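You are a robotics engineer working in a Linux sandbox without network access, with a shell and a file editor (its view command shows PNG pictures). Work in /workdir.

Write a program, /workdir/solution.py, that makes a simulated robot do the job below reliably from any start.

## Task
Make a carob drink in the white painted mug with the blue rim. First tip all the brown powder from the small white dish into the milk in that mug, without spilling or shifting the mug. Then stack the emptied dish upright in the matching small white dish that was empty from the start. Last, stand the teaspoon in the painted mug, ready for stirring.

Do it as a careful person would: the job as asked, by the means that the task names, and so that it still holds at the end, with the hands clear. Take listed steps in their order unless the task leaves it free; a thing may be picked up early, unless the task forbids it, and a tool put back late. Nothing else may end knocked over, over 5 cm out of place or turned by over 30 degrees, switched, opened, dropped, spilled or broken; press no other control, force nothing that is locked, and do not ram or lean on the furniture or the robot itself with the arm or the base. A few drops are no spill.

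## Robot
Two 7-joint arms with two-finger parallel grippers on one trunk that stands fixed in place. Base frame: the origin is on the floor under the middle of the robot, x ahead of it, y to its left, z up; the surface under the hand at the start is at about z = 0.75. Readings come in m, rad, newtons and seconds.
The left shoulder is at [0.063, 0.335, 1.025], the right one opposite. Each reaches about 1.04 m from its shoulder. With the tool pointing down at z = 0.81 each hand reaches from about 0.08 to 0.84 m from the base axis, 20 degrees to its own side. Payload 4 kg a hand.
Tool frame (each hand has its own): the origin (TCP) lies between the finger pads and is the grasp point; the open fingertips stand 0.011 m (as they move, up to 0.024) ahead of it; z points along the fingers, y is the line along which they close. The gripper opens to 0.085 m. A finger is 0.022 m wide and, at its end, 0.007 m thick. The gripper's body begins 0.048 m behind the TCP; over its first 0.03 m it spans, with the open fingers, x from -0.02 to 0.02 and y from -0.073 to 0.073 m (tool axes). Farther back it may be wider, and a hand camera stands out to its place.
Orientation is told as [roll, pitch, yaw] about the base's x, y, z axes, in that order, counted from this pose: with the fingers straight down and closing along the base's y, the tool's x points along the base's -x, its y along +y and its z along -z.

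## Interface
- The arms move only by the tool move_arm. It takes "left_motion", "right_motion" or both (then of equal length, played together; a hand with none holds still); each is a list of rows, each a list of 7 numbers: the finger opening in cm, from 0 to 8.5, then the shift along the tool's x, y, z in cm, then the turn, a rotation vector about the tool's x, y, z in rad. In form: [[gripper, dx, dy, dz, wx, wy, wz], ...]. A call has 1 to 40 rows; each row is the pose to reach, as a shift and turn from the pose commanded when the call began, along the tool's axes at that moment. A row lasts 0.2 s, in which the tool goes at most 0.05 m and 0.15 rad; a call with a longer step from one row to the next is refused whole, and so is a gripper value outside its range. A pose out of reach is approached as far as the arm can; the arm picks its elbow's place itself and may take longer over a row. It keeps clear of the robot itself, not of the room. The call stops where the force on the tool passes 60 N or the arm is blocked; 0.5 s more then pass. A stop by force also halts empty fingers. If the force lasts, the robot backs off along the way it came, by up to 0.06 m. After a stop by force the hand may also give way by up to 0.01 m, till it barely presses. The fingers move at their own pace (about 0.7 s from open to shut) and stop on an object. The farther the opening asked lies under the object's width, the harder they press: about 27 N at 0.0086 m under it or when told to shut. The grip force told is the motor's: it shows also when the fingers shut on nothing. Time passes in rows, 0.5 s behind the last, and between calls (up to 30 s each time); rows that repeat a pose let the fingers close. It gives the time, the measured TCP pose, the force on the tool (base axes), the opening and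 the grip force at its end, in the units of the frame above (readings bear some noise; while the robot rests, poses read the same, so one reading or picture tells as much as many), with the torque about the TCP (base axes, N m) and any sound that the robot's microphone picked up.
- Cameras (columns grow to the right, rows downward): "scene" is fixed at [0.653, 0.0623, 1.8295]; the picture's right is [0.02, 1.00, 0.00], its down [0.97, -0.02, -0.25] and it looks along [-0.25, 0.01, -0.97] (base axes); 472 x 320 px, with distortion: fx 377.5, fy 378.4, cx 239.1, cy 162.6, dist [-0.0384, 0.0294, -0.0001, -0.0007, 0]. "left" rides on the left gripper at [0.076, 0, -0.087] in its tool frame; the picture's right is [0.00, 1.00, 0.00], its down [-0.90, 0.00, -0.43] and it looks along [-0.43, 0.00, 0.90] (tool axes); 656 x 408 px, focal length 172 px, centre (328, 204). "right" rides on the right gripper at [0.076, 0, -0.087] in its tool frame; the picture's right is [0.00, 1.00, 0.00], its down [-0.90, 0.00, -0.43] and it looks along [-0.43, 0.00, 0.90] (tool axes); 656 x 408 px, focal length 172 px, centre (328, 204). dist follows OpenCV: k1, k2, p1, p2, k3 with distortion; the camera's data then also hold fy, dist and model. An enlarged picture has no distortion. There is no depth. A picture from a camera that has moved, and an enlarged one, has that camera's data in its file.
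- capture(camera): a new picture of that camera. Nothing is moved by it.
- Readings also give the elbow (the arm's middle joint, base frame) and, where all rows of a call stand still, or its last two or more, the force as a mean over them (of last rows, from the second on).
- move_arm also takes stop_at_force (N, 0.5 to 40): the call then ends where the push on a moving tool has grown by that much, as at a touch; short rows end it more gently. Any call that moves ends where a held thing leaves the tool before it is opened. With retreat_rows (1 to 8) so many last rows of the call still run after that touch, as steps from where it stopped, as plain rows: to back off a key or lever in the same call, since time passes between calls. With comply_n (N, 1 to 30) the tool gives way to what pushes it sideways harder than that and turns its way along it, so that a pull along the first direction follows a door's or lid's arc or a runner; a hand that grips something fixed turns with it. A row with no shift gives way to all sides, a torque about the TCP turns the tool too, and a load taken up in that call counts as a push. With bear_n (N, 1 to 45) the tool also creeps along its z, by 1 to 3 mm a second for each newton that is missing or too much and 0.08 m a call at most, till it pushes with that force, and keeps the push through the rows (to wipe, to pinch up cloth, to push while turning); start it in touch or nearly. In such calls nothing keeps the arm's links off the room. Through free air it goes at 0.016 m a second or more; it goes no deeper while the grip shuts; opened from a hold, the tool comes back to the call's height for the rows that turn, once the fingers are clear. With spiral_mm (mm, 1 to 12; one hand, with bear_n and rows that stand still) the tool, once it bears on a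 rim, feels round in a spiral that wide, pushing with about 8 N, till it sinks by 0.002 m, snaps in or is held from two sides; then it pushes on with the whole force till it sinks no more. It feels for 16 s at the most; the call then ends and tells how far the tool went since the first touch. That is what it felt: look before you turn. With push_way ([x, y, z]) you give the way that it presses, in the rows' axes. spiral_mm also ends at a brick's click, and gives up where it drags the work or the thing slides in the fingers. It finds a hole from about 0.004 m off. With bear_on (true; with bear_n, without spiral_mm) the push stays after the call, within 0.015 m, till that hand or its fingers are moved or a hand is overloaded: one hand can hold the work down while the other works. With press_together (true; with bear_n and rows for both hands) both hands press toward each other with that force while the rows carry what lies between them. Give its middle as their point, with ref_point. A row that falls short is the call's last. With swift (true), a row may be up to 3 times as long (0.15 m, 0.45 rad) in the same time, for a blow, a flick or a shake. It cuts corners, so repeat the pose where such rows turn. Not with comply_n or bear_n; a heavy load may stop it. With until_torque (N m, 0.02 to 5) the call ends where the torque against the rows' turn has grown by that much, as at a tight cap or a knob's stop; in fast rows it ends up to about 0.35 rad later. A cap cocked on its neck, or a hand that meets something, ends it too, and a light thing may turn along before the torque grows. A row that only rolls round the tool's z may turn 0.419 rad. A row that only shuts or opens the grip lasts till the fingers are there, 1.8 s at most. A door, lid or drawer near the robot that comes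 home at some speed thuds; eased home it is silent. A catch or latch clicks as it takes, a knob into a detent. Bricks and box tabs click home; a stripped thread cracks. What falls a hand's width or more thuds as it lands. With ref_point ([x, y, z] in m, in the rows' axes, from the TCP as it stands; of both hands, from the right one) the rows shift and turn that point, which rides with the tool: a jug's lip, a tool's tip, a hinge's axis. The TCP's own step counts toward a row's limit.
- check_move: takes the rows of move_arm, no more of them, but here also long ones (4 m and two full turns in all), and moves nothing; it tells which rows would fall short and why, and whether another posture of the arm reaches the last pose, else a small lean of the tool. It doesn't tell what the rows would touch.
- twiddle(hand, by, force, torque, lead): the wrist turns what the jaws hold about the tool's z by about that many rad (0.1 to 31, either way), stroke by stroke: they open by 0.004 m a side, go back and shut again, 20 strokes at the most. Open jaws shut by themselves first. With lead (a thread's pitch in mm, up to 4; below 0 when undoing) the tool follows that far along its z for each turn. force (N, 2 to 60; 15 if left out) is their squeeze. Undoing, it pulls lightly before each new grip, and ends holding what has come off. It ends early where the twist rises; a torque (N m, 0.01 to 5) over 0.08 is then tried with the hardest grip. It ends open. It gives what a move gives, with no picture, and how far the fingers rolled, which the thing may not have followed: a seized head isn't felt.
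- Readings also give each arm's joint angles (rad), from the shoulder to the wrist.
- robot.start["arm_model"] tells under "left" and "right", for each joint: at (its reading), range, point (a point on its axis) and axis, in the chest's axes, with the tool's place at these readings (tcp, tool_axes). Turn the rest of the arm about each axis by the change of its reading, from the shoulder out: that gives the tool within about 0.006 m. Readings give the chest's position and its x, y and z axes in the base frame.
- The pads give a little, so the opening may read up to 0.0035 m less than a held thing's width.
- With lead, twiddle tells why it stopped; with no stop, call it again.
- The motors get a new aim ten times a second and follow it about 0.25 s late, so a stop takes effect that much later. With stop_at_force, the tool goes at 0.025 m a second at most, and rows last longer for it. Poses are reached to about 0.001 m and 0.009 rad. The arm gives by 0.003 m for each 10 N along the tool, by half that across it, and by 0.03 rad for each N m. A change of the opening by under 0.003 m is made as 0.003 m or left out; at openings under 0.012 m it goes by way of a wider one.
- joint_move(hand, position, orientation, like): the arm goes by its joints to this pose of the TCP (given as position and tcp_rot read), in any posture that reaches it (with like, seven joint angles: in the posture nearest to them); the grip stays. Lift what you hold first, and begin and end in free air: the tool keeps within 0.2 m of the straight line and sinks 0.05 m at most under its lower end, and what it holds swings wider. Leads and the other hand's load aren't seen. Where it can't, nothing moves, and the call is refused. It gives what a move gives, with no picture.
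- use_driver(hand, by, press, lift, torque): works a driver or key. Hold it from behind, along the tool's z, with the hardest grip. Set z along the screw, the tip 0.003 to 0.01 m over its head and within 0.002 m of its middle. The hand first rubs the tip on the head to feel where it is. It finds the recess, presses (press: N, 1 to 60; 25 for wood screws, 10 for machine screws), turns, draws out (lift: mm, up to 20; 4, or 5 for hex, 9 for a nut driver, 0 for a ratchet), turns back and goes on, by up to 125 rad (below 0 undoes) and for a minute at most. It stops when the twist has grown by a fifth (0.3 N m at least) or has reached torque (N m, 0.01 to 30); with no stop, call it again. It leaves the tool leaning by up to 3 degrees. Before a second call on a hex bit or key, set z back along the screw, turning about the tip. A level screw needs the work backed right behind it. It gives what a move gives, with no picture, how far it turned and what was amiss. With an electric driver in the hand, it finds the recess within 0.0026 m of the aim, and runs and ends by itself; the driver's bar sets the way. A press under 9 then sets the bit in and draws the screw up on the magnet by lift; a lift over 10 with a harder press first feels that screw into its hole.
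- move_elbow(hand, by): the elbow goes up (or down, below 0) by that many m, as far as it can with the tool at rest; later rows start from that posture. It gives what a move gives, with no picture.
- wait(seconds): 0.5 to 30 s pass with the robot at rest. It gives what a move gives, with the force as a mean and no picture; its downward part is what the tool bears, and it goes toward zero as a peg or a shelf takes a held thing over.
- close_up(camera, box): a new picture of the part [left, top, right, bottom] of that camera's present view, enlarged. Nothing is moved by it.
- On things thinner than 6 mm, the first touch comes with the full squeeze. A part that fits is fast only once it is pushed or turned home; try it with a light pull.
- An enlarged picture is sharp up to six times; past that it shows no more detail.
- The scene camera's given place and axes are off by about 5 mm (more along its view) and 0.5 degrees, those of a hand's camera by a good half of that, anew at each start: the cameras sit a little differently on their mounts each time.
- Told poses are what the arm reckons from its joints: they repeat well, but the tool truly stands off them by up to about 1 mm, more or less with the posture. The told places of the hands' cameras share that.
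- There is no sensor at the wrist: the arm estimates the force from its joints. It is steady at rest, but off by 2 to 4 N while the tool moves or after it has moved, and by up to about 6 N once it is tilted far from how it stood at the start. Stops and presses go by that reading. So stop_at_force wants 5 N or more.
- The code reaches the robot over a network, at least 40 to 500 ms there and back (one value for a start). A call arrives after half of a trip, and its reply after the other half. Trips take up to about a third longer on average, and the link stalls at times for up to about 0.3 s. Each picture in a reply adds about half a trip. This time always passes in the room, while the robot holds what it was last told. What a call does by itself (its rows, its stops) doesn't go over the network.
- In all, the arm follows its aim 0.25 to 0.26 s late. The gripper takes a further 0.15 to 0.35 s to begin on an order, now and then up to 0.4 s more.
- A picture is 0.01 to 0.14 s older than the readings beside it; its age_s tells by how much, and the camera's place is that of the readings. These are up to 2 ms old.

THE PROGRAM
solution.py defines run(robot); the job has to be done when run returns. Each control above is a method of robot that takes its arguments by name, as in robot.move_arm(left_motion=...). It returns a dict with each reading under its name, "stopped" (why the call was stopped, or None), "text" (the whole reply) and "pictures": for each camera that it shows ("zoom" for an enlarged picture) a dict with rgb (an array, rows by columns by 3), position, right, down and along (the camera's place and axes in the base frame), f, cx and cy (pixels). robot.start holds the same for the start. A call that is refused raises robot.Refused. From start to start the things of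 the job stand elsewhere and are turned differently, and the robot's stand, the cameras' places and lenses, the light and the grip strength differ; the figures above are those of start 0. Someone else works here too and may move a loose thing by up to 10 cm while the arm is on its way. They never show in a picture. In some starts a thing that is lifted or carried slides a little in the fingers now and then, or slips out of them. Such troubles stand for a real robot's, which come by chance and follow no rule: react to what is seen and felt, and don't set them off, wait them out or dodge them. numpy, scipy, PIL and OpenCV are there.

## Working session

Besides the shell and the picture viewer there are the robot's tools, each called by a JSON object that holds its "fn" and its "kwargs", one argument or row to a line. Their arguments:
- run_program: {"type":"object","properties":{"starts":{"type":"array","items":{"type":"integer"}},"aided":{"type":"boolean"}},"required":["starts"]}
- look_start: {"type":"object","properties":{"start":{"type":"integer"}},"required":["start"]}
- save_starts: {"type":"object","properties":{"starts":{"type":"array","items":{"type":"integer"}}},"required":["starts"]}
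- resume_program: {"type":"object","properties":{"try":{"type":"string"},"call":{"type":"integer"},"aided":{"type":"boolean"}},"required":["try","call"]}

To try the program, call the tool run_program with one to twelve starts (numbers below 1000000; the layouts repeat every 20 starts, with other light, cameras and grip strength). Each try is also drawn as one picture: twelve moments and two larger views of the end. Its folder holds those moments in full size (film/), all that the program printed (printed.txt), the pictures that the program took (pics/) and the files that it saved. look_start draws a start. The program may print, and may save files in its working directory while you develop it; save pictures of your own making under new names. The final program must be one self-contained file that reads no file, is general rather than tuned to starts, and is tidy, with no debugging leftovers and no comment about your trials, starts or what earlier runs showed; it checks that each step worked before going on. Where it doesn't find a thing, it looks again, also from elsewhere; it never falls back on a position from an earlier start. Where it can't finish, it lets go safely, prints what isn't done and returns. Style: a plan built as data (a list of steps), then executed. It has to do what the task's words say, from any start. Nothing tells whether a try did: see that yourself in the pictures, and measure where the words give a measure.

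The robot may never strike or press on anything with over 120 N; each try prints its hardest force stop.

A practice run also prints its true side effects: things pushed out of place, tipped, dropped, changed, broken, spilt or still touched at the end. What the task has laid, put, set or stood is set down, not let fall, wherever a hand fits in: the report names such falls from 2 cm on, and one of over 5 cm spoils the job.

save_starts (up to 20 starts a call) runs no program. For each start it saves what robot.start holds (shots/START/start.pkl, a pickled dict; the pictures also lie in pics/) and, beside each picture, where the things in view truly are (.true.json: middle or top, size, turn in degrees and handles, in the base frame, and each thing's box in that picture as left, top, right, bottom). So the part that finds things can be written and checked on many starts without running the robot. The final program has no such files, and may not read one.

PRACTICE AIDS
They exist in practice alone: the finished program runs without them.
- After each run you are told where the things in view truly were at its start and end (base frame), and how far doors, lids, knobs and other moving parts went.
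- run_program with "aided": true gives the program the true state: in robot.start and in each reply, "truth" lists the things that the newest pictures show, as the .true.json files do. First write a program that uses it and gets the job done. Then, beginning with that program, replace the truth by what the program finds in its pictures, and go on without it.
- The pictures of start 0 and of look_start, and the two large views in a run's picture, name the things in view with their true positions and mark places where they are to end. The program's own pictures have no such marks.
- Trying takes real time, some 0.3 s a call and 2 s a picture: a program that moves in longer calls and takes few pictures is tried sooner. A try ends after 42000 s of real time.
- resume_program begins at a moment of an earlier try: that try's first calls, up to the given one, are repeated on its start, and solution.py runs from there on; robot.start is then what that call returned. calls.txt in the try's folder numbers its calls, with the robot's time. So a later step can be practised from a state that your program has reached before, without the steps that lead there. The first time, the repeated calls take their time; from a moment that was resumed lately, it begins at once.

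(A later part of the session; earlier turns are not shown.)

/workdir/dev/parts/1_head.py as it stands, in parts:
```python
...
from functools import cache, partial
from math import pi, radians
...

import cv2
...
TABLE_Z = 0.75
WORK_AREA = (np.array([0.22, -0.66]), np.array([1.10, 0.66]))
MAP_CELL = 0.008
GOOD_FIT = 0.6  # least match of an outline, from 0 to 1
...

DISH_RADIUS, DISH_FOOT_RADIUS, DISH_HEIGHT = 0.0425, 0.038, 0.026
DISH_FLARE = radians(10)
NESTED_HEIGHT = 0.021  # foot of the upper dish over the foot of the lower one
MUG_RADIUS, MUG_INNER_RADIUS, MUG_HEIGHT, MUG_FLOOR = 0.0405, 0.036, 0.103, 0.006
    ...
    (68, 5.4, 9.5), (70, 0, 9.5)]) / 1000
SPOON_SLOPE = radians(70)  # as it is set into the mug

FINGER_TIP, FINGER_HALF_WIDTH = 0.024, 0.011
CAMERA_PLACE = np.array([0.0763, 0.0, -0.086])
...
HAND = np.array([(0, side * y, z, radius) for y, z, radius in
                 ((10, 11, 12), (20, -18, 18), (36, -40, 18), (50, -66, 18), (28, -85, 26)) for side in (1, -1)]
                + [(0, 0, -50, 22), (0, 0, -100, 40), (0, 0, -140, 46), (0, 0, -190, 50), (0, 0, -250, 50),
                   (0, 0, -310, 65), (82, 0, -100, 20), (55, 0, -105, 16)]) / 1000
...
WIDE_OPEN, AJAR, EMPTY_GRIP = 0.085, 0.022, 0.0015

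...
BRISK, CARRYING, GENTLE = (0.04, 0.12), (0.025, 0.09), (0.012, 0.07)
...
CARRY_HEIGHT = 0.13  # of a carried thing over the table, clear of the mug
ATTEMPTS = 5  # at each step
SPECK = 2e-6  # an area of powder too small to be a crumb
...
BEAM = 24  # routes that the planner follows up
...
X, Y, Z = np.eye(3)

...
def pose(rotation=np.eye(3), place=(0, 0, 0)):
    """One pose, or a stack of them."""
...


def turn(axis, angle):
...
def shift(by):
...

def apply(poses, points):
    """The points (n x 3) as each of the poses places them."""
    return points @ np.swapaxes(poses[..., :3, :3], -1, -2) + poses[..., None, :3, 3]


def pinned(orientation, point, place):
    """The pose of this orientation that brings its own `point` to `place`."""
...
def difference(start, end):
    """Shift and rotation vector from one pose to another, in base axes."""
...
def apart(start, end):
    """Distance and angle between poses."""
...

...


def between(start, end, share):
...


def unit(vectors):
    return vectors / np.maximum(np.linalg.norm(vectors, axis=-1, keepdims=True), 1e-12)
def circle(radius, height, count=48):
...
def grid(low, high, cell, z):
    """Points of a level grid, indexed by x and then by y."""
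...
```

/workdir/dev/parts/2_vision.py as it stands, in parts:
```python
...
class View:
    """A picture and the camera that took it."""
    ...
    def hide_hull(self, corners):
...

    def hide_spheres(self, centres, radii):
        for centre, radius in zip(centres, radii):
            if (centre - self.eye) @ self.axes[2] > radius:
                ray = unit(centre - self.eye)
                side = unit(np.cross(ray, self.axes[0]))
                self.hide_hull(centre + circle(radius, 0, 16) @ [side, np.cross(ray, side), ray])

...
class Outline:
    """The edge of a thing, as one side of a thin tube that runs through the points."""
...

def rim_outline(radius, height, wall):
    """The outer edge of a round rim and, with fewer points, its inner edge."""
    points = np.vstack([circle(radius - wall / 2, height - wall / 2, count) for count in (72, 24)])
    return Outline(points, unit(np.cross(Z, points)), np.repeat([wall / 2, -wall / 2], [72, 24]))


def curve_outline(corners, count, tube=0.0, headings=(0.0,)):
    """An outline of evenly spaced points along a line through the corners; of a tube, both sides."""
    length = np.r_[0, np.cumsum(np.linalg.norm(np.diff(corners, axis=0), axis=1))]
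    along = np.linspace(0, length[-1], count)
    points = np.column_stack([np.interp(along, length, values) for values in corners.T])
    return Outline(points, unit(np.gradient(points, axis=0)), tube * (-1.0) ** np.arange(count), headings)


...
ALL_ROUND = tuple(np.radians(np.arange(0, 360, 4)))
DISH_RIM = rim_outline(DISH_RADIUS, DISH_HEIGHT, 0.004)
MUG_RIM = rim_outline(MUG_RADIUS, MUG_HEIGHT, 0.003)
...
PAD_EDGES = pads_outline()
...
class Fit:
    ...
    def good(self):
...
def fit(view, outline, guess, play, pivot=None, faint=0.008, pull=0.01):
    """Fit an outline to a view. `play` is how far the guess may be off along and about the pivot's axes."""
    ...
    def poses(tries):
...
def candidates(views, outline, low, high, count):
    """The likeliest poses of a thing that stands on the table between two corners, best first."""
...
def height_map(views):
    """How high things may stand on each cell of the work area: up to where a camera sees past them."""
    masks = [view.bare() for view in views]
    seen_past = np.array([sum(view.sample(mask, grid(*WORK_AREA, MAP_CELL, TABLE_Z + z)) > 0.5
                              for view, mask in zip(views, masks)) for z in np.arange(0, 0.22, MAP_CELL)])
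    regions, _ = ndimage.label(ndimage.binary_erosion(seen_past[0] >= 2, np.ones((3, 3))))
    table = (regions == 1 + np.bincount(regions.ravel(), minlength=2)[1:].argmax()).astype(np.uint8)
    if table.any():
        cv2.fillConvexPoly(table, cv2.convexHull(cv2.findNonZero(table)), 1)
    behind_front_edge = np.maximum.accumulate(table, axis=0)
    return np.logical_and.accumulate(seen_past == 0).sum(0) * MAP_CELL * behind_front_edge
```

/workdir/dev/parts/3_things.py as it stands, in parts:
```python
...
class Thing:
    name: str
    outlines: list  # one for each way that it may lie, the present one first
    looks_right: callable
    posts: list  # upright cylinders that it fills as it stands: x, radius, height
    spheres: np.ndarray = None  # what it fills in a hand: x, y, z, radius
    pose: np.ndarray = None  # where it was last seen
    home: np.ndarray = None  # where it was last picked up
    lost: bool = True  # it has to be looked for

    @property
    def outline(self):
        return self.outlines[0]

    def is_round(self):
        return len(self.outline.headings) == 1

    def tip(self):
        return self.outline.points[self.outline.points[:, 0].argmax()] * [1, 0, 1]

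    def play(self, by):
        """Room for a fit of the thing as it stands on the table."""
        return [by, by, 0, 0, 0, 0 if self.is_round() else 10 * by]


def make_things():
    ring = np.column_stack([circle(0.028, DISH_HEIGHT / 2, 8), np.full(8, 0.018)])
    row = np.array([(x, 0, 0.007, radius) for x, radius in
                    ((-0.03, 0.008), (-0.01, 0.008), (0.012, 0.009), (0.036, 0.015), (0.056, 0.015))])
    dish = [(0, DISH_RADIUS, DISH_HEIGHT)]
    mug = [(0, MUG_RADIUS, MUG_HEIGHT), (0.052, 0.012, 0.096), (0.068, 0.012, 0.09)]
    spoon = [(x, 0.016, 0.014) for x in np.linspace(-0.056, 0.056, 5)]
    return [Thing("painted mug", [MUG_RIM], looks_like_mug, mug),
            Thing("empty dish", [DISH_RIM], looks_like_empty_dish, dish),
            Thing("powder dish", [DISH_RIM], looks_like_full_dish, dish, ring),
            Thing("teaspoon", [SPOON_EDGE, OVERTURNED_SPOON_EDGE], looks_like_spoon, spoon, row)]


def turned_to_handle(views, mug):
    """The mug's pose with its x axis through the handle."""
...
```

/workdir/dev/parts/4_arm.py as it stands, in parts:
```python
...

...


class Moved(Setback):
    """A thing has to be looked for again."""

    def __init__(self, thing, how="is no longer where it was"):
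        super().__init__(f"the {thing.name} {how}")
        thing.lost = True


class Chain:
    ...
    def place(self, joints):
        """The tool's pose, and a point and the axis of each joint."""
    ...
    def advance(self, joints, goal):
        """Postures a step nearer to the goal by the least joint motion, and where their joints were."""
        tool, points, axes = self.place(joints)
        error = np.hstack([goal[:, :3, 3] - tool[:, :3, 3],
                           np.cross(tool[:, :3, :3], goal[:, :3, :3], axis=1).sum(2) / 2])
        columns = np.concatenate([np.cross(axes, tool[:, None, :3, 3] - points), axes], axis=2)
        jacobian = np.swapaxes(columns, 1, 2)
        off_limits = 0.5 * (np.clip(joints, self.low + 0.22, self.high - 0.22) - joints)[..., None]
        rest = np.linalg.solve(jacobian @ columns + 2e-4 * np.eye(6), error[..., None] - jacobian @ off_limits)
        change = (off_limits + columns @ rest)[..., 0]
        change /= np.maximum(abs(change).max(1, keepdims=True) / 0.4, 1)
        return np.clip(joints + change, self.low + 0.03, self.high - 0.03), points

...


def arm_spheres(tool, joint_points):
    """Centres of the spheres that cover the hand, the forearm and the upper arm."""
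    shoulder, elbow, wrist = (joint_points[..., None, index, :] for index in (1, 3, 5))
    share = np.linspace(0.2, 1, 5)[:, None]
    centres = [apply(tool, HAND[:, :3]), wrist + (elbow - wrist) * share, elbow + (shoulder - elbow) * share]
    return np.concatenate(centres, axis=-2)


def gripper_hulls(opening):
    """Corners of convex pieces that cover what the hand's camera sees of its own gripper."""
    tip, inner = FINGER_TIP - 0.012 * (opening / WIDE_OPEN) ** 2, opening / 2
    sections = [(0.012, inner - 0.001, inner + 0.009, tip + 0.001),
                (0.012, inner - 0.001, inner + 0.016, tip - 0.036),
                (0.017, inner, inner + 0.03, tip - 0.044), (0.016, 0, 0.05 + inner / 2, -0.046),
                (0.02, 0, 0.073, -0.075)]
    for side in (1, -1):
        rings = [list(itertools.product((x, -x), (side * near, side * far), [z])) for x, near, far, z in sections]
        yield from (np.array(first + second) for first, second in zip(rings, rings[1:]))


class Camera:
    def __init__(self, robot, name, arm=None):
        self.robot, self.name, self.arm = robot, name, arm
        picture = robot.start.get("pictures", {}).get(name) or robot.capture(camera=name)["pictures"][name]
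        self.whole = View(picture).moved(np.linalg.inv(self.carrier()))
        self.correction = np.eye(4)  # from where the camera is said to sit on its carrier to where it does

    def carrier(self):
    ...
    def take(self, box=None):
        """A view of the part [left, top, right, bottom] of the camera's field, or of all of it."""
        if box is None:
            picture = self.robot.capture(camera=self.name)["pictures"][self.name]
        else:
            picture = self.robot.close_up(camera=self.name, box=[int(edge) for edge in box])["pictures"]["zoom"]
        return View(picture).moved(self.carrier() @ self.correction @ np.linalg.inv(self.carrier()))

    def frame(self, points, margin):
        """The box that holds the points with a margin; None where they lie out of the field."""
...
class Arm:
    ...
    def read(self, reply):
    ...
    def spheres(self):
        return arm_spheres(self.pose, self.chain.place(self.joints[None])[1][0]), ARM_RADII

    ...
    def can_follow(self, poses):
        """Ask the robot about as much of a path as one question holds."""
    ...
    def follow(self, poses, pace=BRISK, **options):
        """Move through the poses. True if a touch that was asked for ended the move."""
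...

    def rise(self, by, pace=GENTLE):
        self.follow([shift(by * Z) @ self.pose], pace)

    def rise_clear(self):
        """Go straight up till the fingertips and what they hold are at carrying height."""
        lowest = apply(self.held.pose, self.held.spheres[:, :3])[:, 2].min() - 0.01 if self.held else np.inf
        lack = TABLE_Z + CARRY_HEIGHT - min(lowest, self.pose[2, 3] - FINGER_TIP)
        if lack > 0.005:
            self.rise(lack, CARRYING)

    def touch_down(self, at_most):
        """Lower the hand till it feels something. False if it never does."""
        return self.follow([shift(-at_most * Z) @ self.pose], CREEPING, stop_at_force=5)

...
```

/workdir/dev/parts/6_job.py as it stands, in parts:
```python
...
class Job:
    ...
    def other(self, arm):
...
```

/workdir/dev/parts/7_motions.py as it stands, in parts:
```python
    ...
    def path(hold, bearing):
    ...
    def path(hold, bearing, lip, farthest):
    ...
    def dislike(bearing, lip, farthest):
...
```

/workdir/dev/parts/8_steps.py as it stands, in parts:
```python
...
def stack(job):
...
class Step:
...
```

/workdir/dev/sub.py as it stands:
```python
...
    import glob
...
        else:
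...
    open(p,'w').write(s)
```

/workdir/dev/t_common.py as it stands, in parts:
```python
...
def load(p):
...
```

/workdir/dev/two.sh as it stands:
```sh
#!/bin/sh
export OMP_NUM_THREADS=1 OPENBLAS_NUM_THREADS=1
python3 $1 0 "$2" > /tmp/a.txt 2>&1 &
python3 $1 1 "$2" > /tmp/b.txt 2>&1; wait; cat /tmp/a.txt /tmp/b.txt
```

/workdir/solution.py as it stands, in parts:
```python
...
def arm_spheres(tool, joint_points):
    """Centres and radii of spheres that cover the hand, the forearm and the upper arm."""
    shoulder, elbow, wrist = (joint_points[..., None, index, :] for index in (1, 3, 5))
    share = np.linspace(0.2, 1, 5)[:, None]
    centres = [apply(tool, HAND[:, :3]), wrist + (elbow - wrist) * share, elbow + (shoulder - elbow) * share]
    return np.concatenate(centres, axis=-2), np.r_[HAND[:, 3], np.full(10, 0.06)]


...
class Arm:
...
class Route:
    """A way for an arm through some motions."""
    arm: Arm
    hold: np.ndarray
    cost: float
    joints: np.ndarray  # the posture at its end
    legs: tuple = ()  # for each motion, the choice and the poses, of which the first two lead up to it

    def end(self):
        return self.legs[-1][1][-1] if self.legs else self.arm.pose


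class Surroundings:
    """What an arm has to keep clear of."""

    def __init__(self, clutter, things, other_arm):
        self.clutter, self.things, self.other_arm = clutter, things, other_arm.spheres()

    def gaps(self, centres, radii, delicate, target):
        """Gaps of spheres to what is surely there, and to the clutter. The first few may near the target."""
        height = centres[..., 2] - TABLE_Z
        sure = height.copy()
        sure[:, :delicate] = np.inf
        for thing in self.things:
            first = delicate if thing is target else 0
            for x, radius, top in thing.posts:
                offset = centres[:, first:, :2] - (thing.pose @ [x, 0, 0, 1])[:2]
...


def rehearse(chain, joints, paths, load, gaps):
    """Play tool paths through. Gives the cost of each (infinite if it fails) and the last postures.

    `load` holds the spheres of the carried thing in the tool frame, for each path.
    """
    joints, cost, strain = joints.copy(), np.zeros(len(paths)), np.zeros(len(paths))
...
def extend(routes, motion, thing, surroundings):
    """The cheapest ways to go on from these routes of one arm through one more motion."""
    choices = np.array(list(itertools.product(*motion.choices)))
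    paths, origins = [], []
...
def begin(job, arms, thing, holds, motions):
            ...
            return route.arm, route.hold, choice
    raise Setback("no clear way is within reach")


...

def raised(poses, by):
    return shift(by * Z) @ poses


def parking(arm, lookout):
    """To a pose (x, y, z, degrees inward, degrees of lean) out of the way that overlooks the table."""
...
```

```bash
cd /workdir
cat > dev/parts/5_planner.py <<'E'
# ---------------------------------------------------------------------------- choosing motions

@dataclass
class Motion:
    """A family of tool paths: path(hold, *choice), where `hold` is the thing's pose in the tool."""
    path: Callable
    choices: tuple  # the values that each parameter may take
    dislike: Callable = lambda *choice: 0.0
    load: Thing = None  # what the hand carries
    target: Thing = None  # what the fingertips and the load are meant to come close to


@dataclass
class Route:
    """A way for an arm through some motions."""
    arm: Arm
    hold: np.ndarray
    cost: float
    joints: np.ndarray  # the posture at its end
    legs: tuple = ()  # for each motion, the choice and the poses, with those that lead up to it

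    def end(self):
        return self.legs[-1][1][-1] if self.legs else self.arm.pose


class Surroundings:
    """What an arm has to keep clear of."""

    def __init__(self, clutter, things, other_arm):
        self.clutter, self.things, self.other_arm = clutter, things, other_arm.spheres()

    def gaps(self, centres, radii, delicate=0, target=None):
        """Each sphere's gap to what is around. The first few may near the table and the target."""
        room = centres[..., 2] - TABLE_Z
        room[:, :delicate] = np.inf
        for thing in self.things:
            first = delicate if thing is target else 0
            for x, radius, top in thing.posts:
                offset = centres[:, first:] - (thing.pose @ [x, 0, top, 1])[:3]
                beside = np.hypot(offset[..., 0], offset[..., 1]) - radius
                distance = np.hypot(np.maximum(beside, 0), np.maximum(offset[..., 2], 0))
                room[:, first:] = np.minimum(room[:, first:], distance)
        others, other_radii = self.other_arm
        nearest = cdist(centres[:, ::3].reshape(-1, 3), others[::2]) - other_radii[::2] - 0.03
        room[:, ::3] = np.minimum(room[:, ::3], nearest.min(1).reshape(len(room), -1))
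        cells = np.round((centres - [*WORK_AREA[0], TABLE_Z]) / MAP_CELL).astype(int)
        cells = np.clip(cells, 0, np.array(self.clutter.shape) - 1)
        return np.minimum(room, self.clutter[tuple(np.moveaxis(cells, -1, 0))]) - radii


def rehearse(chain, joints, paths, loads, surroundings, target):
    """Play tool paths through. Gives the cost of each (infinite if it fails) and the last postures.

    `loads` holds the spheres of the carried thing in the tool frame, for each path.
    """
    def gaps(tool, joint_points, delicate=0):
        centres = np.hstack([apply(tool, loads[alive, :, :3]), arm_spheres(tool, joint_points)])
        return surroundings.gaps(centres, radii, delicate, target)

    joints, cost, strain = joints.copy(), np.zeros(len(paths)), np.zeros(len(paths))
    alive, radii = np.arange(len(paths)), np.r_[loads[0, :, 3], ARM_RADII]
    ample, least = 0.012 + 0.5 * radii, np.full((len(paths), len(radii)), np.inf)
    # A hand that stands close to something at the outset has the first stretch to get away.
    excused = np.maximum(ample - gaps(paths[:, 0], chain.place(joints)[1]), 0)
    for index in range(1, paths.shape[1]):
        start, end = paths[alive, index - 1], paths[alive, index]
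        by, about = difference(start, end)
        count = math.ceil(max(abs(by).max() / 0.03, np.linalg.norm(about, axis=1).max() / 0.15))
        for share in [*np.linspace(0, 1, count + 1)[1:], 1]:
            tool = displaced(start, by * share, about * share)
            moved, joint_points = chain.advance(joints[alive], tool)
            cost[alive] += 0.15 * np.linalg.norm(moved - joints[alive], axis=1)
            joints[alive] = moved
            strain[alive] = np.maximum(strain[alive], chain.strain(moved))
            now = gaps(tool, joint_points, loads.shape[1] + 2 if index > LEAD else 0)
            least[alive] = np.minimum(least[alive], now + (index == 1) * (1 - share) * excused[alive])
        distance, angle = apart(chain.place(joints[alive])[0], end)
        alive = alive[(distance < 0.004) & (angle < 0.03) & (least[alive].min(1) > 0)]
        if not len(alive):
            break
    total = np.full(len(paths), np.inf)
    total[alive] = (cost + 5 * strain + 4 * (np.maximum(1 - least / ample, 0) ** 2).sum(1))[alive]
    return total, joints


def led_up(start, paths):
    """The paths with poses in front that lead up to them, and which path each came from.

    The hand turns about the vertical the short way round and, if that is far, also the long way.
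    """
    swing = difference(start, paths[:, 0])[1][:, 2]
    far = np.flatnonzero(abs(swing) > pi / 2)
    rows = np.r_[np.arange(len(paths)), far]
    extra = np.r_[np.zeros(len(paths)), -2 * pi * np.sign(swing[far])]
    lead = []
    for share in np.arange(LEAD) / LEAD:
        direct = between(start, paths[rows, 0], share)
        lead.append(displaced(direct, 0, np.outer(extra * share, Z)))
    return np.hstack([np.stack(lead, axis=1), paths[rows]]), rows


def extend(routes, motion, surroundings):
    """The cheapest ways to go on from these routes of one arm through one more motion."""
    choices = np.array(list(itertools.product(*motion.choices)))
    spheres = motion.load.spheres if motion.load else np.zeros((0, 4))
    paths, origins, loads = [], [], []
    for number, route in enumerate(routes):
        plain = np.stack(np.broadcast_arrays(*motion.path(route.hold, *choices.T)), axis=1)
        led, rows = led_up(route.end(), plain)
        paths.append(led)
        origins += [(number, row) for row in rows]
        loads.append(np.column_stack([apply(route.hold, spheres[:, :3]), spheres[:, 3]]))
    paths, (parents, rows) = np.concatenate(paths), np.transpose(origins)
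    joints = np.array([route.joints for route in routes])[parents]
    cost, joints = rehearse(routes[0].arm.chain, joints, paths, np.array(loads)[parents],
                            surroundings, motion.target)
    cost += np.array([route.cost for route in routes])[parents] + motion.dislike(*choices[rows].T)
    kept, children = [], Counter()
    for index in np.argsort(cost)[:np.isfinite(cost).sum()]:
        children[parents[index]] += 1
        if len(kept) < BEAM and children[parents[index]] <= max(3, 1.5 * BEAM / len(routes)):
            route = routes[parents[index]]
            kept.append(replace(route, cost=cost[index], joints=joints[index],
                                legs=route.legs + ((choices[rows[index]], paths[index, 1:]),)))
    return kept


def best_routes(job, arms, thing, holds, motions):
    """Routes through the motions, best first. `holds` lists (cost, pose of the thing in the tool)."""
    others = [other for other in job.things if other is not thing and not other.lost]
    found = []
    for arm in arms:
        surroundings = Surroundings(job.clutter, others, job.other(arm))
        routes = [Route(arm, hold, cost, arm.joints) for cost, hold in holds]
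        for motion in motions:
            routes = routes and extend(routes, motion, surroundings)
        found += routes
    return sorted(found, key=lambda route: route.cost)


def begin(job, arms, thing, holds, motions):
    """Take the best route that the robot confirms, as far as the first pose of its first motion.

    Gives the arm, the hold and the choice for that motion.
    """
    for route in best_routes(job, arms, thing, holds, motions):
        arm, (choice, poses) = route.arm, route.legs[0]
        if arm.can_follow([step for _, steps in route.legs for step in steps]):
            if not arm.held:
                arm.opening = AJAR
            arm.follow(poses[:LEAD], CARRYING if arm.held else BRISK)
            return arm, route.hold, choice
    raise NoWay("no clear way is within reach")


def carry(job, arm, *motions):
    """Begin motions with what the arm holds. Gives the choice for the first."""
    return begin(job, [arm], arm.held, [(0, arm.hold)], motions)[2]


E
python3 - <<'E'
def sub(p,*pairs):
    p='/workdir/dev/parts/'+p; s=open(p).read()
    for a,b in pairs:
        assert a in s,(p,a); s=s.replace(a,b)
    open(p,'w').write(s)
open('/workdir/dev/sub.py','w').write('''def sub(p,*pairs):
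    import glob
    p=glob.glob('/workdir/dev/parts/'+p+'*')[0] if '/' not in p else p; s=open(p).read()
    for a,b in pairs:
        if isinstance(a,tuple):
            i=s.index(a[0]); j=s.index(a[1],i) if a[1] else len(s); s=s[:i]+b+s[j:]
        else:
            assert a in s,(p,a); s=s.replace(a,b)
    open(p,'w').write(s)
''')
sub('1_head.py',("from math import pi, radians\n","from math import pi, radians\nfrom typing import Callable\n"),
("X, Y, Z = np.eye(3)","LEAD = 3  # stretches that lead up to a motion\nX, Y, Z = np.eye(3)"),
('''def between(start, end, share):
    by, about = difference(start, end)
    return pose(Rotation.from_rotvec(about * share).as_matrix() @ start[..., :3, :3],
                start[..., :3, 3] + by * share)
''','''def displaced(start, by, about):
    return pose(Rotation.from_rotvec(about).as_matrix() @ start[..., :3, :3], start[..., :3, 3] + by)


def between(start, end, share):
    return displaced(start, *(part * share for part in difference(start, end)))
'''),
("WIDE_OPEN, AJAR","ARM_RADII = np.r_[HAND[:, 3], np.full(10, 0.06)]\nWIDE_OPEN, AJAR"))
sub('4_arm.py',('''    """Centres and radii of spheres that cover''','''    """Centres of the spheres that cover'''),
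("return np.concatenate(centres, axis=-2), np.r_[HAND[:, 3], np.full(10, 0.06)]","return np.concatenate(centres, axis=-2)"),
("self.joints[None])[1][0])","self.joints[None])[1][0]), ARM_RADII"),
('''class Moved(''','''class NoWay(Setback):
    """No arm can make a motion."""


class Moved('''),
('''self.high - 0.03), points
''','''self.high - 0.03), points

    def strain(self, joints):
        """How near postures are to the joints' ends or to a straight wrist."""
        room = np.column_stack([joints - self.low, self.high - joints, abs(joints[:, 5]) + 0.05])
        return (np.maximum(1 - room / 0.45, 0) ** 2).sum(1)
'''))
E
```

```text
(no output)
```

```bash
cd /workdir
cat > dev/parts/7_motions.py <<'E'
# ---------------------------------------------------------------------------- the motions

FINGERS_DOWN = turn(X, pi)  # with the hand's camera toward +x
BEARINGS = np.radians(np.arange(0, 360, 15))
# Where the left hand overlooks the table from (the right one opposite): x, y, z, degrees inward, of lean.
LOOKOUTS = [(0.58, 0.38, 1.10, 72, 50), (0.38, 0.42, 1.10, 30, 48), (0.44, 0.22, 1.14, 5, 36)]
PARKING = LOOKOUTS[1]


def lookout_pose(arm, lookout):
    x, y, z, inward, lean = lookout
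    return (shift([x, arm.side * y, z]) @ turn(Z, -arm.side * radians(inward))
            @ turn(Y, -radians(lean)) @ FINGERS_DOWN)


def going(arm, goal):
    """To one pose, after rising if that helps."""
    def path(_, higher):
        start = shift(np.multiply.outer(higher, Z)) @ between(arm.pose, goal, 0.5)
        return [start, goal]
    return Motion(lambda _, higher: [shift(np.multiply.outer(higher, Z)) @ goal], ([0, 0.05],),
                  lambda higher: 40 * higher)


def pinch(place, lean, roll=0.0, facing=0.0):
    """The hold of a hand that has the lowest corner of its fingertips at this place on a thing."""
    orientation = turn(X, roll) @ turn(Y, -lean) @ turn(Z, facing) @ FINGERS_DOWN
    corner = (-np.sign(orientation[2, 0].round(6)) * FINGER_HALF_WIDTH, 0, FINGER_TIP)
    return np.linalg.inv(pinned(orientation, corner, place))


def dish_holds():
    """Pinches of the dish's wall by a hand that leans along the rim, so that it need not tip far."""
    height = 0.0105
    radius = DISH_RADIUS - (DISH_HEIGHT - height) * math.tan(DISH_FLARE) - 0.0031
    return [(abs(lean - 45) / 12, pinch((0, side * radius, height), radians(lean), -side * DISH_FLARE))
            for lean in (32, 45, 57) for side in (1, -1)]


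def handle_holds():
    """Pinches of the spoon where its handle rises off the table, yet will stand clear of the milk."""
    return [(abs(lean - 0.5) * 3, pinch((-0.028 - 2 * FINGER_HALF_WIDTH * math.cos(lean), 0, 0), lean, 0, facing))
            for lean in np.radians([8, 22, 38, 55]) for facing in (0, pi)]


def neck_holds():
    """Pinches of the spoon's middle from many directions, for where its handle can't be had."""
    return [(abs(lean) * 2 + abs(roll) * 10, pinch((-0.016, 0, 0.01 * abs(roll)), lean, roll, facing))
            for lean in np.radians([-50, -25, 0, 25, 50]) for roll in np.radians([-18, 0, 18])
            for facing in (0, pi)]


def fetching(thing, resting_on=None):
    """From where the fingers hide none of the thing, to just over it, down, and up again."""
    def path(hold, bearing):
        grasp = np.linalg.inv(hold)
        pivot = np.zeros(3) if thing.is_round() else (grasp @ [0, 0, FINGER_TIP, 1])[:3]
        aside = -0.09 if thing.is_round() else -pivot[0] - 0.045 * grasp[0, 0] - 0.13 * grasp[0, 2]
        offsets = [(aside, 0, 0.11), (0, 0, 0.028), (0, 0, 0), (0, 0, CARRY_HEIGHT)]
        return [thing.pose @ pinned(turn(Z, bearing), pivot, pivot) @ shift(by) @ grasp for by in offsets]
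    if thing.is_round():
        return Motion(path, (BEARINGS,), target=resting_on)
    # Jaws that shut a little askew on a handle square it up.
    return Motion(path, (np.radians([-8, 0, 8]),), lambda bearing: 25 * abs(bearing))


def laying(thing, places, dislikes):
    """Over one of these places on the table, and down to just short of it."""
    def path(hold, index):
        return [raised(places[index] @ np.linalg.inv(hold), by) for by in (CARRY_HEIGHT, 0.012)]
    return Motion(path, (range(len(places)),), lambda index: dislikes[index], thing)


@partial(np.vectorize, signature="()->(4,4)")
@cache
def tipped_dish(tilt):
    """The dish tipped toward +x, with its lip as low over the middle of the mug's rim as is safe."""
    dish, gap = pinned(turn(Y, tilt), (DISH_RADIUS - 0.003, 0, DISH_HEIGHT), (-0.008, 0, 0)), 0.008
    wall = np.linspace(circle(DISH_FOOT_RADIUS, 0, 90), circle(DISH_RADIUS, DISH_HEIGHT, 90), 9)
    wall = apply(dish, np.vstack(wall))
    inside = np.maximum(MUG_INNER_RADIUS - np.hypot(wall[:, 0], wall[:, 1]), 0)
    near = inside < gap
    return raised(dish, MUG_HEIGHT + (np.sqrt(gap ** 2 - inside[near] ** 2) - wall[near, 2]).max(initial=0))


def grip_side(hold):
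    """Whether the fingers are on the +y or the -y side of the dish."""
    return np.sign(np.linalg.inv(hold)[1, 3])


def pouring_pose(mug, hold, bearing, lip, tilt):
    """`bearing` is the way that the powder runs, `lip` how far round the rim from the fingers' way it leaves."""
    dish = shift(mug.pose[:3, 3]) @ turn(Z, bearing) @ tipped_dish(tilt) @ turn(Z, grip_side(hold) * lip)
    return dish @ np.linalg.inv(hold)


def pouring(dish, mug):
    """Over the mug, tipping as far as the arm comfortably can, and back."""
    def path(hold, bearing, lip, farthest):
        there = [pouring_pose(mug, hold, bearing, lip, share * farthest) for share in np.linspace(0, 1, 5)]
        return [raised(there[0], 0.02), *there[1:], *there[-2:0:-1], raised(there[0], 0.02)]

    def dislike(_, lip, farthest):
        return abs(lip - radians(45)) + 70 * (radians(150) - farthest) ** 2
    choices = (BEARINGS, np.radians([15, 35, 55, 80]), np.radians([122, 136, 148]))
    return Motion(path, choices, dislike, dish, mug)


def stacking(dish, spare):
    """Down beside the lower dish, where the hand's camera sees past the upper one, then in like a hinge.

    The far edge of the upper dish dips in first and draws the lower dish along until they are in line.
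    """
    def path(hold, bearing):
        side = grip_side(hold)
        hinge = np.array([0, -side * DISH_MOUTH_RADIUS, DISH_HEIGHT - NESTED_HEIGHT])
        peeks = [shift((-0.11, -0.05 * side, CARRY_HEIGHT)), shift((-0.055, -0.035 * side, 0.042))]
        dips = [pinned(turn(X, side * radians(tilt)), hinge, hinge + (0, -side * beyond, NESTED_HEIGHT + up))
                for tilt, beyond, up in ((20, -0.012, 0.018), (20, -0.012, -0.002), (20, 0.003, -0.002),
                                         (10, 0.005, 0), (0, 0.006, 0.002), (0, 0.006, 0.11))]
        return [shift(spare.pose[:3, 3]) @ turn(Z, bearing) @ each @ np.linalg.inv(hold) for each in peeks + dips]
    return Motion(path, (BEARINGS,), load=dish, target=spare)


def standing(spoon, mug):
    """Beside the mug, with the mug in view; the spoon swings upright, goes across and in; the hand leaves."""
    def path(hold, bearing, side):
        def tool(slope, ahead, height):
            held = pinned(turn(Y, slope), spoon.tip(), (ahead, 0, height))
            return shift(mug.pose[:3, 3]) @ turn(Z, bearing) @ held @ grasp
        grasp, aside = np.linalg.inv(hold), shift(np.multiply.outer(side, Y))
        level = tool(0, 0.112 - 0.05 * grasp[0, 0] - 0.07 * grasp[0, 2], CARRY_HEIGHT + 0.03)
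        above, deep = tool(SPOON_SLOPE, 0.004, MUG_HEIGHT + 0.022), tool(SPOON_SLOPE, 0.016, MUG_FLOOR + 0.012)
        back = deep @ shift(-0.045 * Z)
        return [level @ aside, above @ aside, above, deep, back, raised(back, 0.08)]
    return Motion(path, (BEARINGS, (0.12, -0.12)), load=spoon, target=mug)


E
python3 - <<'E'
exec(open('/workdir/dev/sub.py').read())
sub('7_',(("def going","def pinch"),'''def going(goal):
    """To one pose, or a little over it."""
    return Motion(lambda _, higher: [shift(np.outer(higher, Z)) @ goal], ([0, 0.05],), lambda higher: 40 * higher)


'''))
sub('1_',("DISH_RADIUS, DISH_FOOT_RADIUS, DISH_HEIGHT = 0.0425, 0.038, 0.026","DISH_RADIUS, DISH_MOUTH_RADIUS, DISH_FOOT_RADIUS, DISH_HEIGHT = 0.0425, 0.039, 0.038, 0.026"),
("radians(70)","radians(72)"),("def apply(","def raised(poses, by):\n    return shift(by * Z) @ poses\n\n\ndef apply("),("ATTEMPTS = 5","ATTEMPTS = 10"))
sub('2_',(("def rim_outline","def curve_outline"),'''def rim_outline(radius, height, wall):
    """The outer and the inner edge of a round rim."""
    points = np.tile(circle(radius - wall / 2, height - wall / 2), (2, 1))
    return Outline(points, unit(np.cross(Z, points)), np.repeat([wall / 2, -wall / 2], len(points) // 2))


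'''),("DISH_HEIGHT, 0.004)","DISH_HEIGHT, 0.0035)"),
('''    """How high things may stand on each cell of the work area: up to where a camera sees past them."""''','''    """How high things may stand on each cell (up to where a camera sees past), and which cells are table."""'''),
("* MAP_CELL * behind_front_edge","* MAP_CELL * behind_front_edge, table > 0"))
sub('4_',("""(0.017, inner, inner + 0.03, tip - 0.044), (0.016, 0, 0.05 + inner / 2, -0.046),
                (0.02, 0, 0.073, -0.075)]""","""(0.017, inner, inner + 0.03, tip - 0.044), (0.016, 0.006, 0.05 + inner / 2, -0.046),
                (0.02, 0.005, 0.06 + inner / 4, -0.055), (0.02, -0.01, 0.073, -0.075)]"""),
("self.correction = np.eye(4)  # from where the camera is said to sit on its carrier to where it does","self.correction = None  # from where the camera is said to sit on its hand to where it does"),
("""        return View(picture).moved(self.carrier() @ self.correction @ np.linalg.inv(self.carrier()))
""","""        if self.correction is None:
            return View(picture)
        return View(picture).moved(self.arm.pose @ self.correction @ np.linalg.inv(self.arm.pose))

    def calibrate(self):
        \"\"\"Find how a hand's camera sits on its mount, from where it sees the wide open finger pads.\"\"\"
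        if self.correction is None and self.arm.width > WIDE_OPEN - 0.001:
            place = self.arm.pose @ shift(CAMERA_PLACE)
            view = self.take(self.frame(apply(place, PAD_EDGES.points), 0.008))
            found = fit(view, PAD_EDGES, place, [.0025, .0025, .003, .003, .003, .003], faint=0.03, pull=0.002)
            if found.score > 0.8:
                self.correction = shift(CAMERA_PLACE) @ np.linalg.inv(found.pose) @ self.arm.pose
"""),
(("    def rise(self","    def rise_clear"),'''    def swing_to(self, goal):
        """Go to a pose through free air by the joints, in an easy posture."""
        posture = np.array([EASY_POSTURE])
        for _ in range(40):
            posture = self.chain.advance(posture, goal[None])[0]
        angles = Rotation.from_matrix(goal[:3, :3] @ np.diag([-1, 1, -1])).as_euler("xyz")
        self.read(self.robot.joint_move(hand=self.name, position=goal[:3, 3].tolist(),
                                        orientation=angles.tolist(), like=posture[0].tolist()))

    def rise(self, by, pace=GENTLE):
        self.follow([raised(self.pose, by)], pace)

'''),("self.follow([shift(-at_most * Z) @ self.pose]","self.follow([raised(self.pose, -at_most)]"))
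sub('1_',("WIDE_OPEN, AJAR","EASY_POSTURE = (-0.3, 0.0, 0.0, 2.0, -0.8, 1.2, 1.8)\nWIDE_OPEN, AJAR"))
E
cat > dev/parts/6_job.py <<'E'
# ---------------------------------------------------------------------------- keeping track

class Job:
    """The robot's arms and cameras, and what they have found out about the table."""

    def __init__(self, robot):
        self.robot = robot
        self.arms = [Arm(robot, "left"), Arm(robot, "right")]
        self.cameras = [arm.camera for arm in self.arms] + [Camera(robot, "scene")]
        self.things = make_things()
        self.mug, self.spare, self.dish, self.spoon = self.things
        self.poured = False
        self.clutter = np.full((1, 1, 1), np.inf)  # how far each cell of space is from anything else
        self.room = np.zeros((1, 1))  # how much bare table lies round each cell of the work area

    def other(self, arm):
        return self.arms[arm is self.arms[0]]

    def holder(self, thing):
        return next((arm for arm in self.arms if arm.held is thing), None)

    def look(self, camera, box=None, showing=None, as_far_as=None):
        """A view in which the arms and what they hold, other than `showing`, are marked as in the way."""
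        view = camera.take(box)
        depth = np.inf if as_far_as is None else math.dist(view.eye, as_far_as)
        for arm in self.arms:
            if arm is camera.arm:
                for corners in gripper_hulls(arm.width):
                    view.hide_hull(apply(arm.pose, corners))
            else:
                view.hide_spheres(*arm.spheres(), depth)
            if arm.held not in (None, showing):
                view.hide_spheres(apply(arm.held.pose, arm.held.spheres[:, :3]), arm.held.spheres[:, 3], depth)
        return view

    def look_at(self, camera, thing, place, margin=0.035):
        points = apply(place, thing.outline.points)
        return self.look(camera, camera.frame(points, margin), thing, points.mean(0))

    def examine(self, camera, thing, guess, play):
        """The thing's pose if a close-up shows it near the guess, else None."""
        view = self.look_at(camera, thing, guess)
        fits = sorted(((fit(view, outline, guess, play), outline) for outline in thing.outlines),
                      key=lambda pair: -pair[0].score)
        found = fits[0][0]
        if not (found.good() and thing.looks_right(view, found.pose)):
            return None
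        thing.outlines = [outline for _, outline in fits]
        return found.pose

    def find(self, thing, views):
        """Search the views for a thing and confirm it in a close-up. Gives its pose, or None."""
        guesses = candidates(list(views.values()), thing.outline, *WORK_AREA, count=8)
        taken = [other.pose for other in self.things if not (other.lost or self.holder(other))]
        likely = []
        for guess in guesses:
            if all(math.dist(guess[:2, 3], other[:2, 3]) > 0.04 for other in taken):
                fits = [(fit(view, thing.outline, guess, thing.play(0.005)), camera)
                        for camera, view in views.items()]
                witnesses = sorted((pair for pair in fits if pair[0].seen > 0.5), key=lambda pair: -pair[0].score)[:2]
                if witnesses and witnesses[-1][0].score > 0.8 * GOOD_FIT:
                    likely.append(witnesses)
        for witnesses in sorted(likely, key=lambda pairs: -sum(found.score for found, _ in pairs)):
            for found, camera in sorted(witnesses, key=lambda pair: pair[1].arm is None):
                place = self.examine(camera, thing, found.pose, thing.play(0.004))
                if place is not None:
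                    return turned_to_handle(views.values(), place) if thing is self.mug else place
        return None

    def find_spoon_in_mug(self):
        return None

    def map_clutter(self, views):
        (heights, table), cells = height_map(views), grid(*WORK_AREA, MAP_CELL, TABLE_Z)
        for thing in self.things:
            for x, radius, _ in thing.posts:
                under = np.linalg.norm((cells - (thing.pose @ [x, 0, 0, 1])[:3])[..., :2], axis=-1) < radius + 0.018
                heights[under] = 0
                table[under] = thing is self.spoon
        heights = ndimage.grey_opening(heights, 3)
        self.clutter = ndimage.distance_transform_edt(np.arange(0, 0.4, MAP_CELL) >= heights[..., None]) * MAP_CELL
        self.room = ndimage.distance_transform_edt(table & (heights == 0)) * MAP_CELL

    def confirm(self, arm, thing):
        """Pin a thing down with the hand's camera. It is a setback if the thing has been moved."""
        place = self.examine(arm.camera, thing, thing.pose, thing.play(0.006))
        if place is None or apart(place, thing.pose)[0] > 0.025:
            raise Moved(thing)
        thing.pose = place

    def check_hold(self, arm):
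        """Measure how the held thing sits in the fingers, in which it may have slid."""
        thing = arm.held
        view = self.look_at(arm.camera, thing, thing.pose, margin=0.02)
        pivot = pose(thing.pose[:3, :3], (arm.pose @ [0, 0, 0.017, 1])[:3])
        near, far = (fit(view, thing.outline, thing.pose, np.multiply(thing.play_in_hand, slack), pivot, pull=0.012)
                     for slack in (1, 4))
        found = far if far.score > max(near.score + 0.15, 0.7) else near
        if found.good():
            thing.pose, arm.hold = found.pose, np.linalg.inv(arm.pose) @ found.pose


E
python3 - <<'E'
exec(open('/workdir/dev/sub.py').read())
sub('2_',('''    def hide_spheres(self, centres, radii):
        for centre, radius in zip(centres, radii):
            if (centre - self.eye) @ self.axes[2] > radius:''','''    def hide_spheres(self, centres, radii, depth):
        for centre, radius in zip(centres, radii):
            if (centre - self.eye) @ self.axes[2] > radius and math.dist(centre, self.eye) < depth + radius:'''))
sub('3_',("    pose: np.ndarray = None  # where it was last seen\n","    play_in_hand: tuple = None  # how far it may settle in a grip, along and about its axes\n    pose: np.ndarray = None  # where it was last seen\n"),
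("np.column_stack([circle(0.028, DISH_HEIGHT / 2, 8), np.full(8, 0.018)])","np.array([(*centre, 0.018) for centre in (*circle(0.028, DISH_HEIGHT / 2, 8), DISH_HEIGHT / 2 * Z)])"),
("dish, ring)","dish, ring, (.004, .002, .002, .06, .06, 0))"),("looks_like_spoon, spoon, row)","looks_like_spoon, spoon, row,\n                  (.003, .001, .001, .02, .03, .03))"))
E
```

```text
(no output)
```

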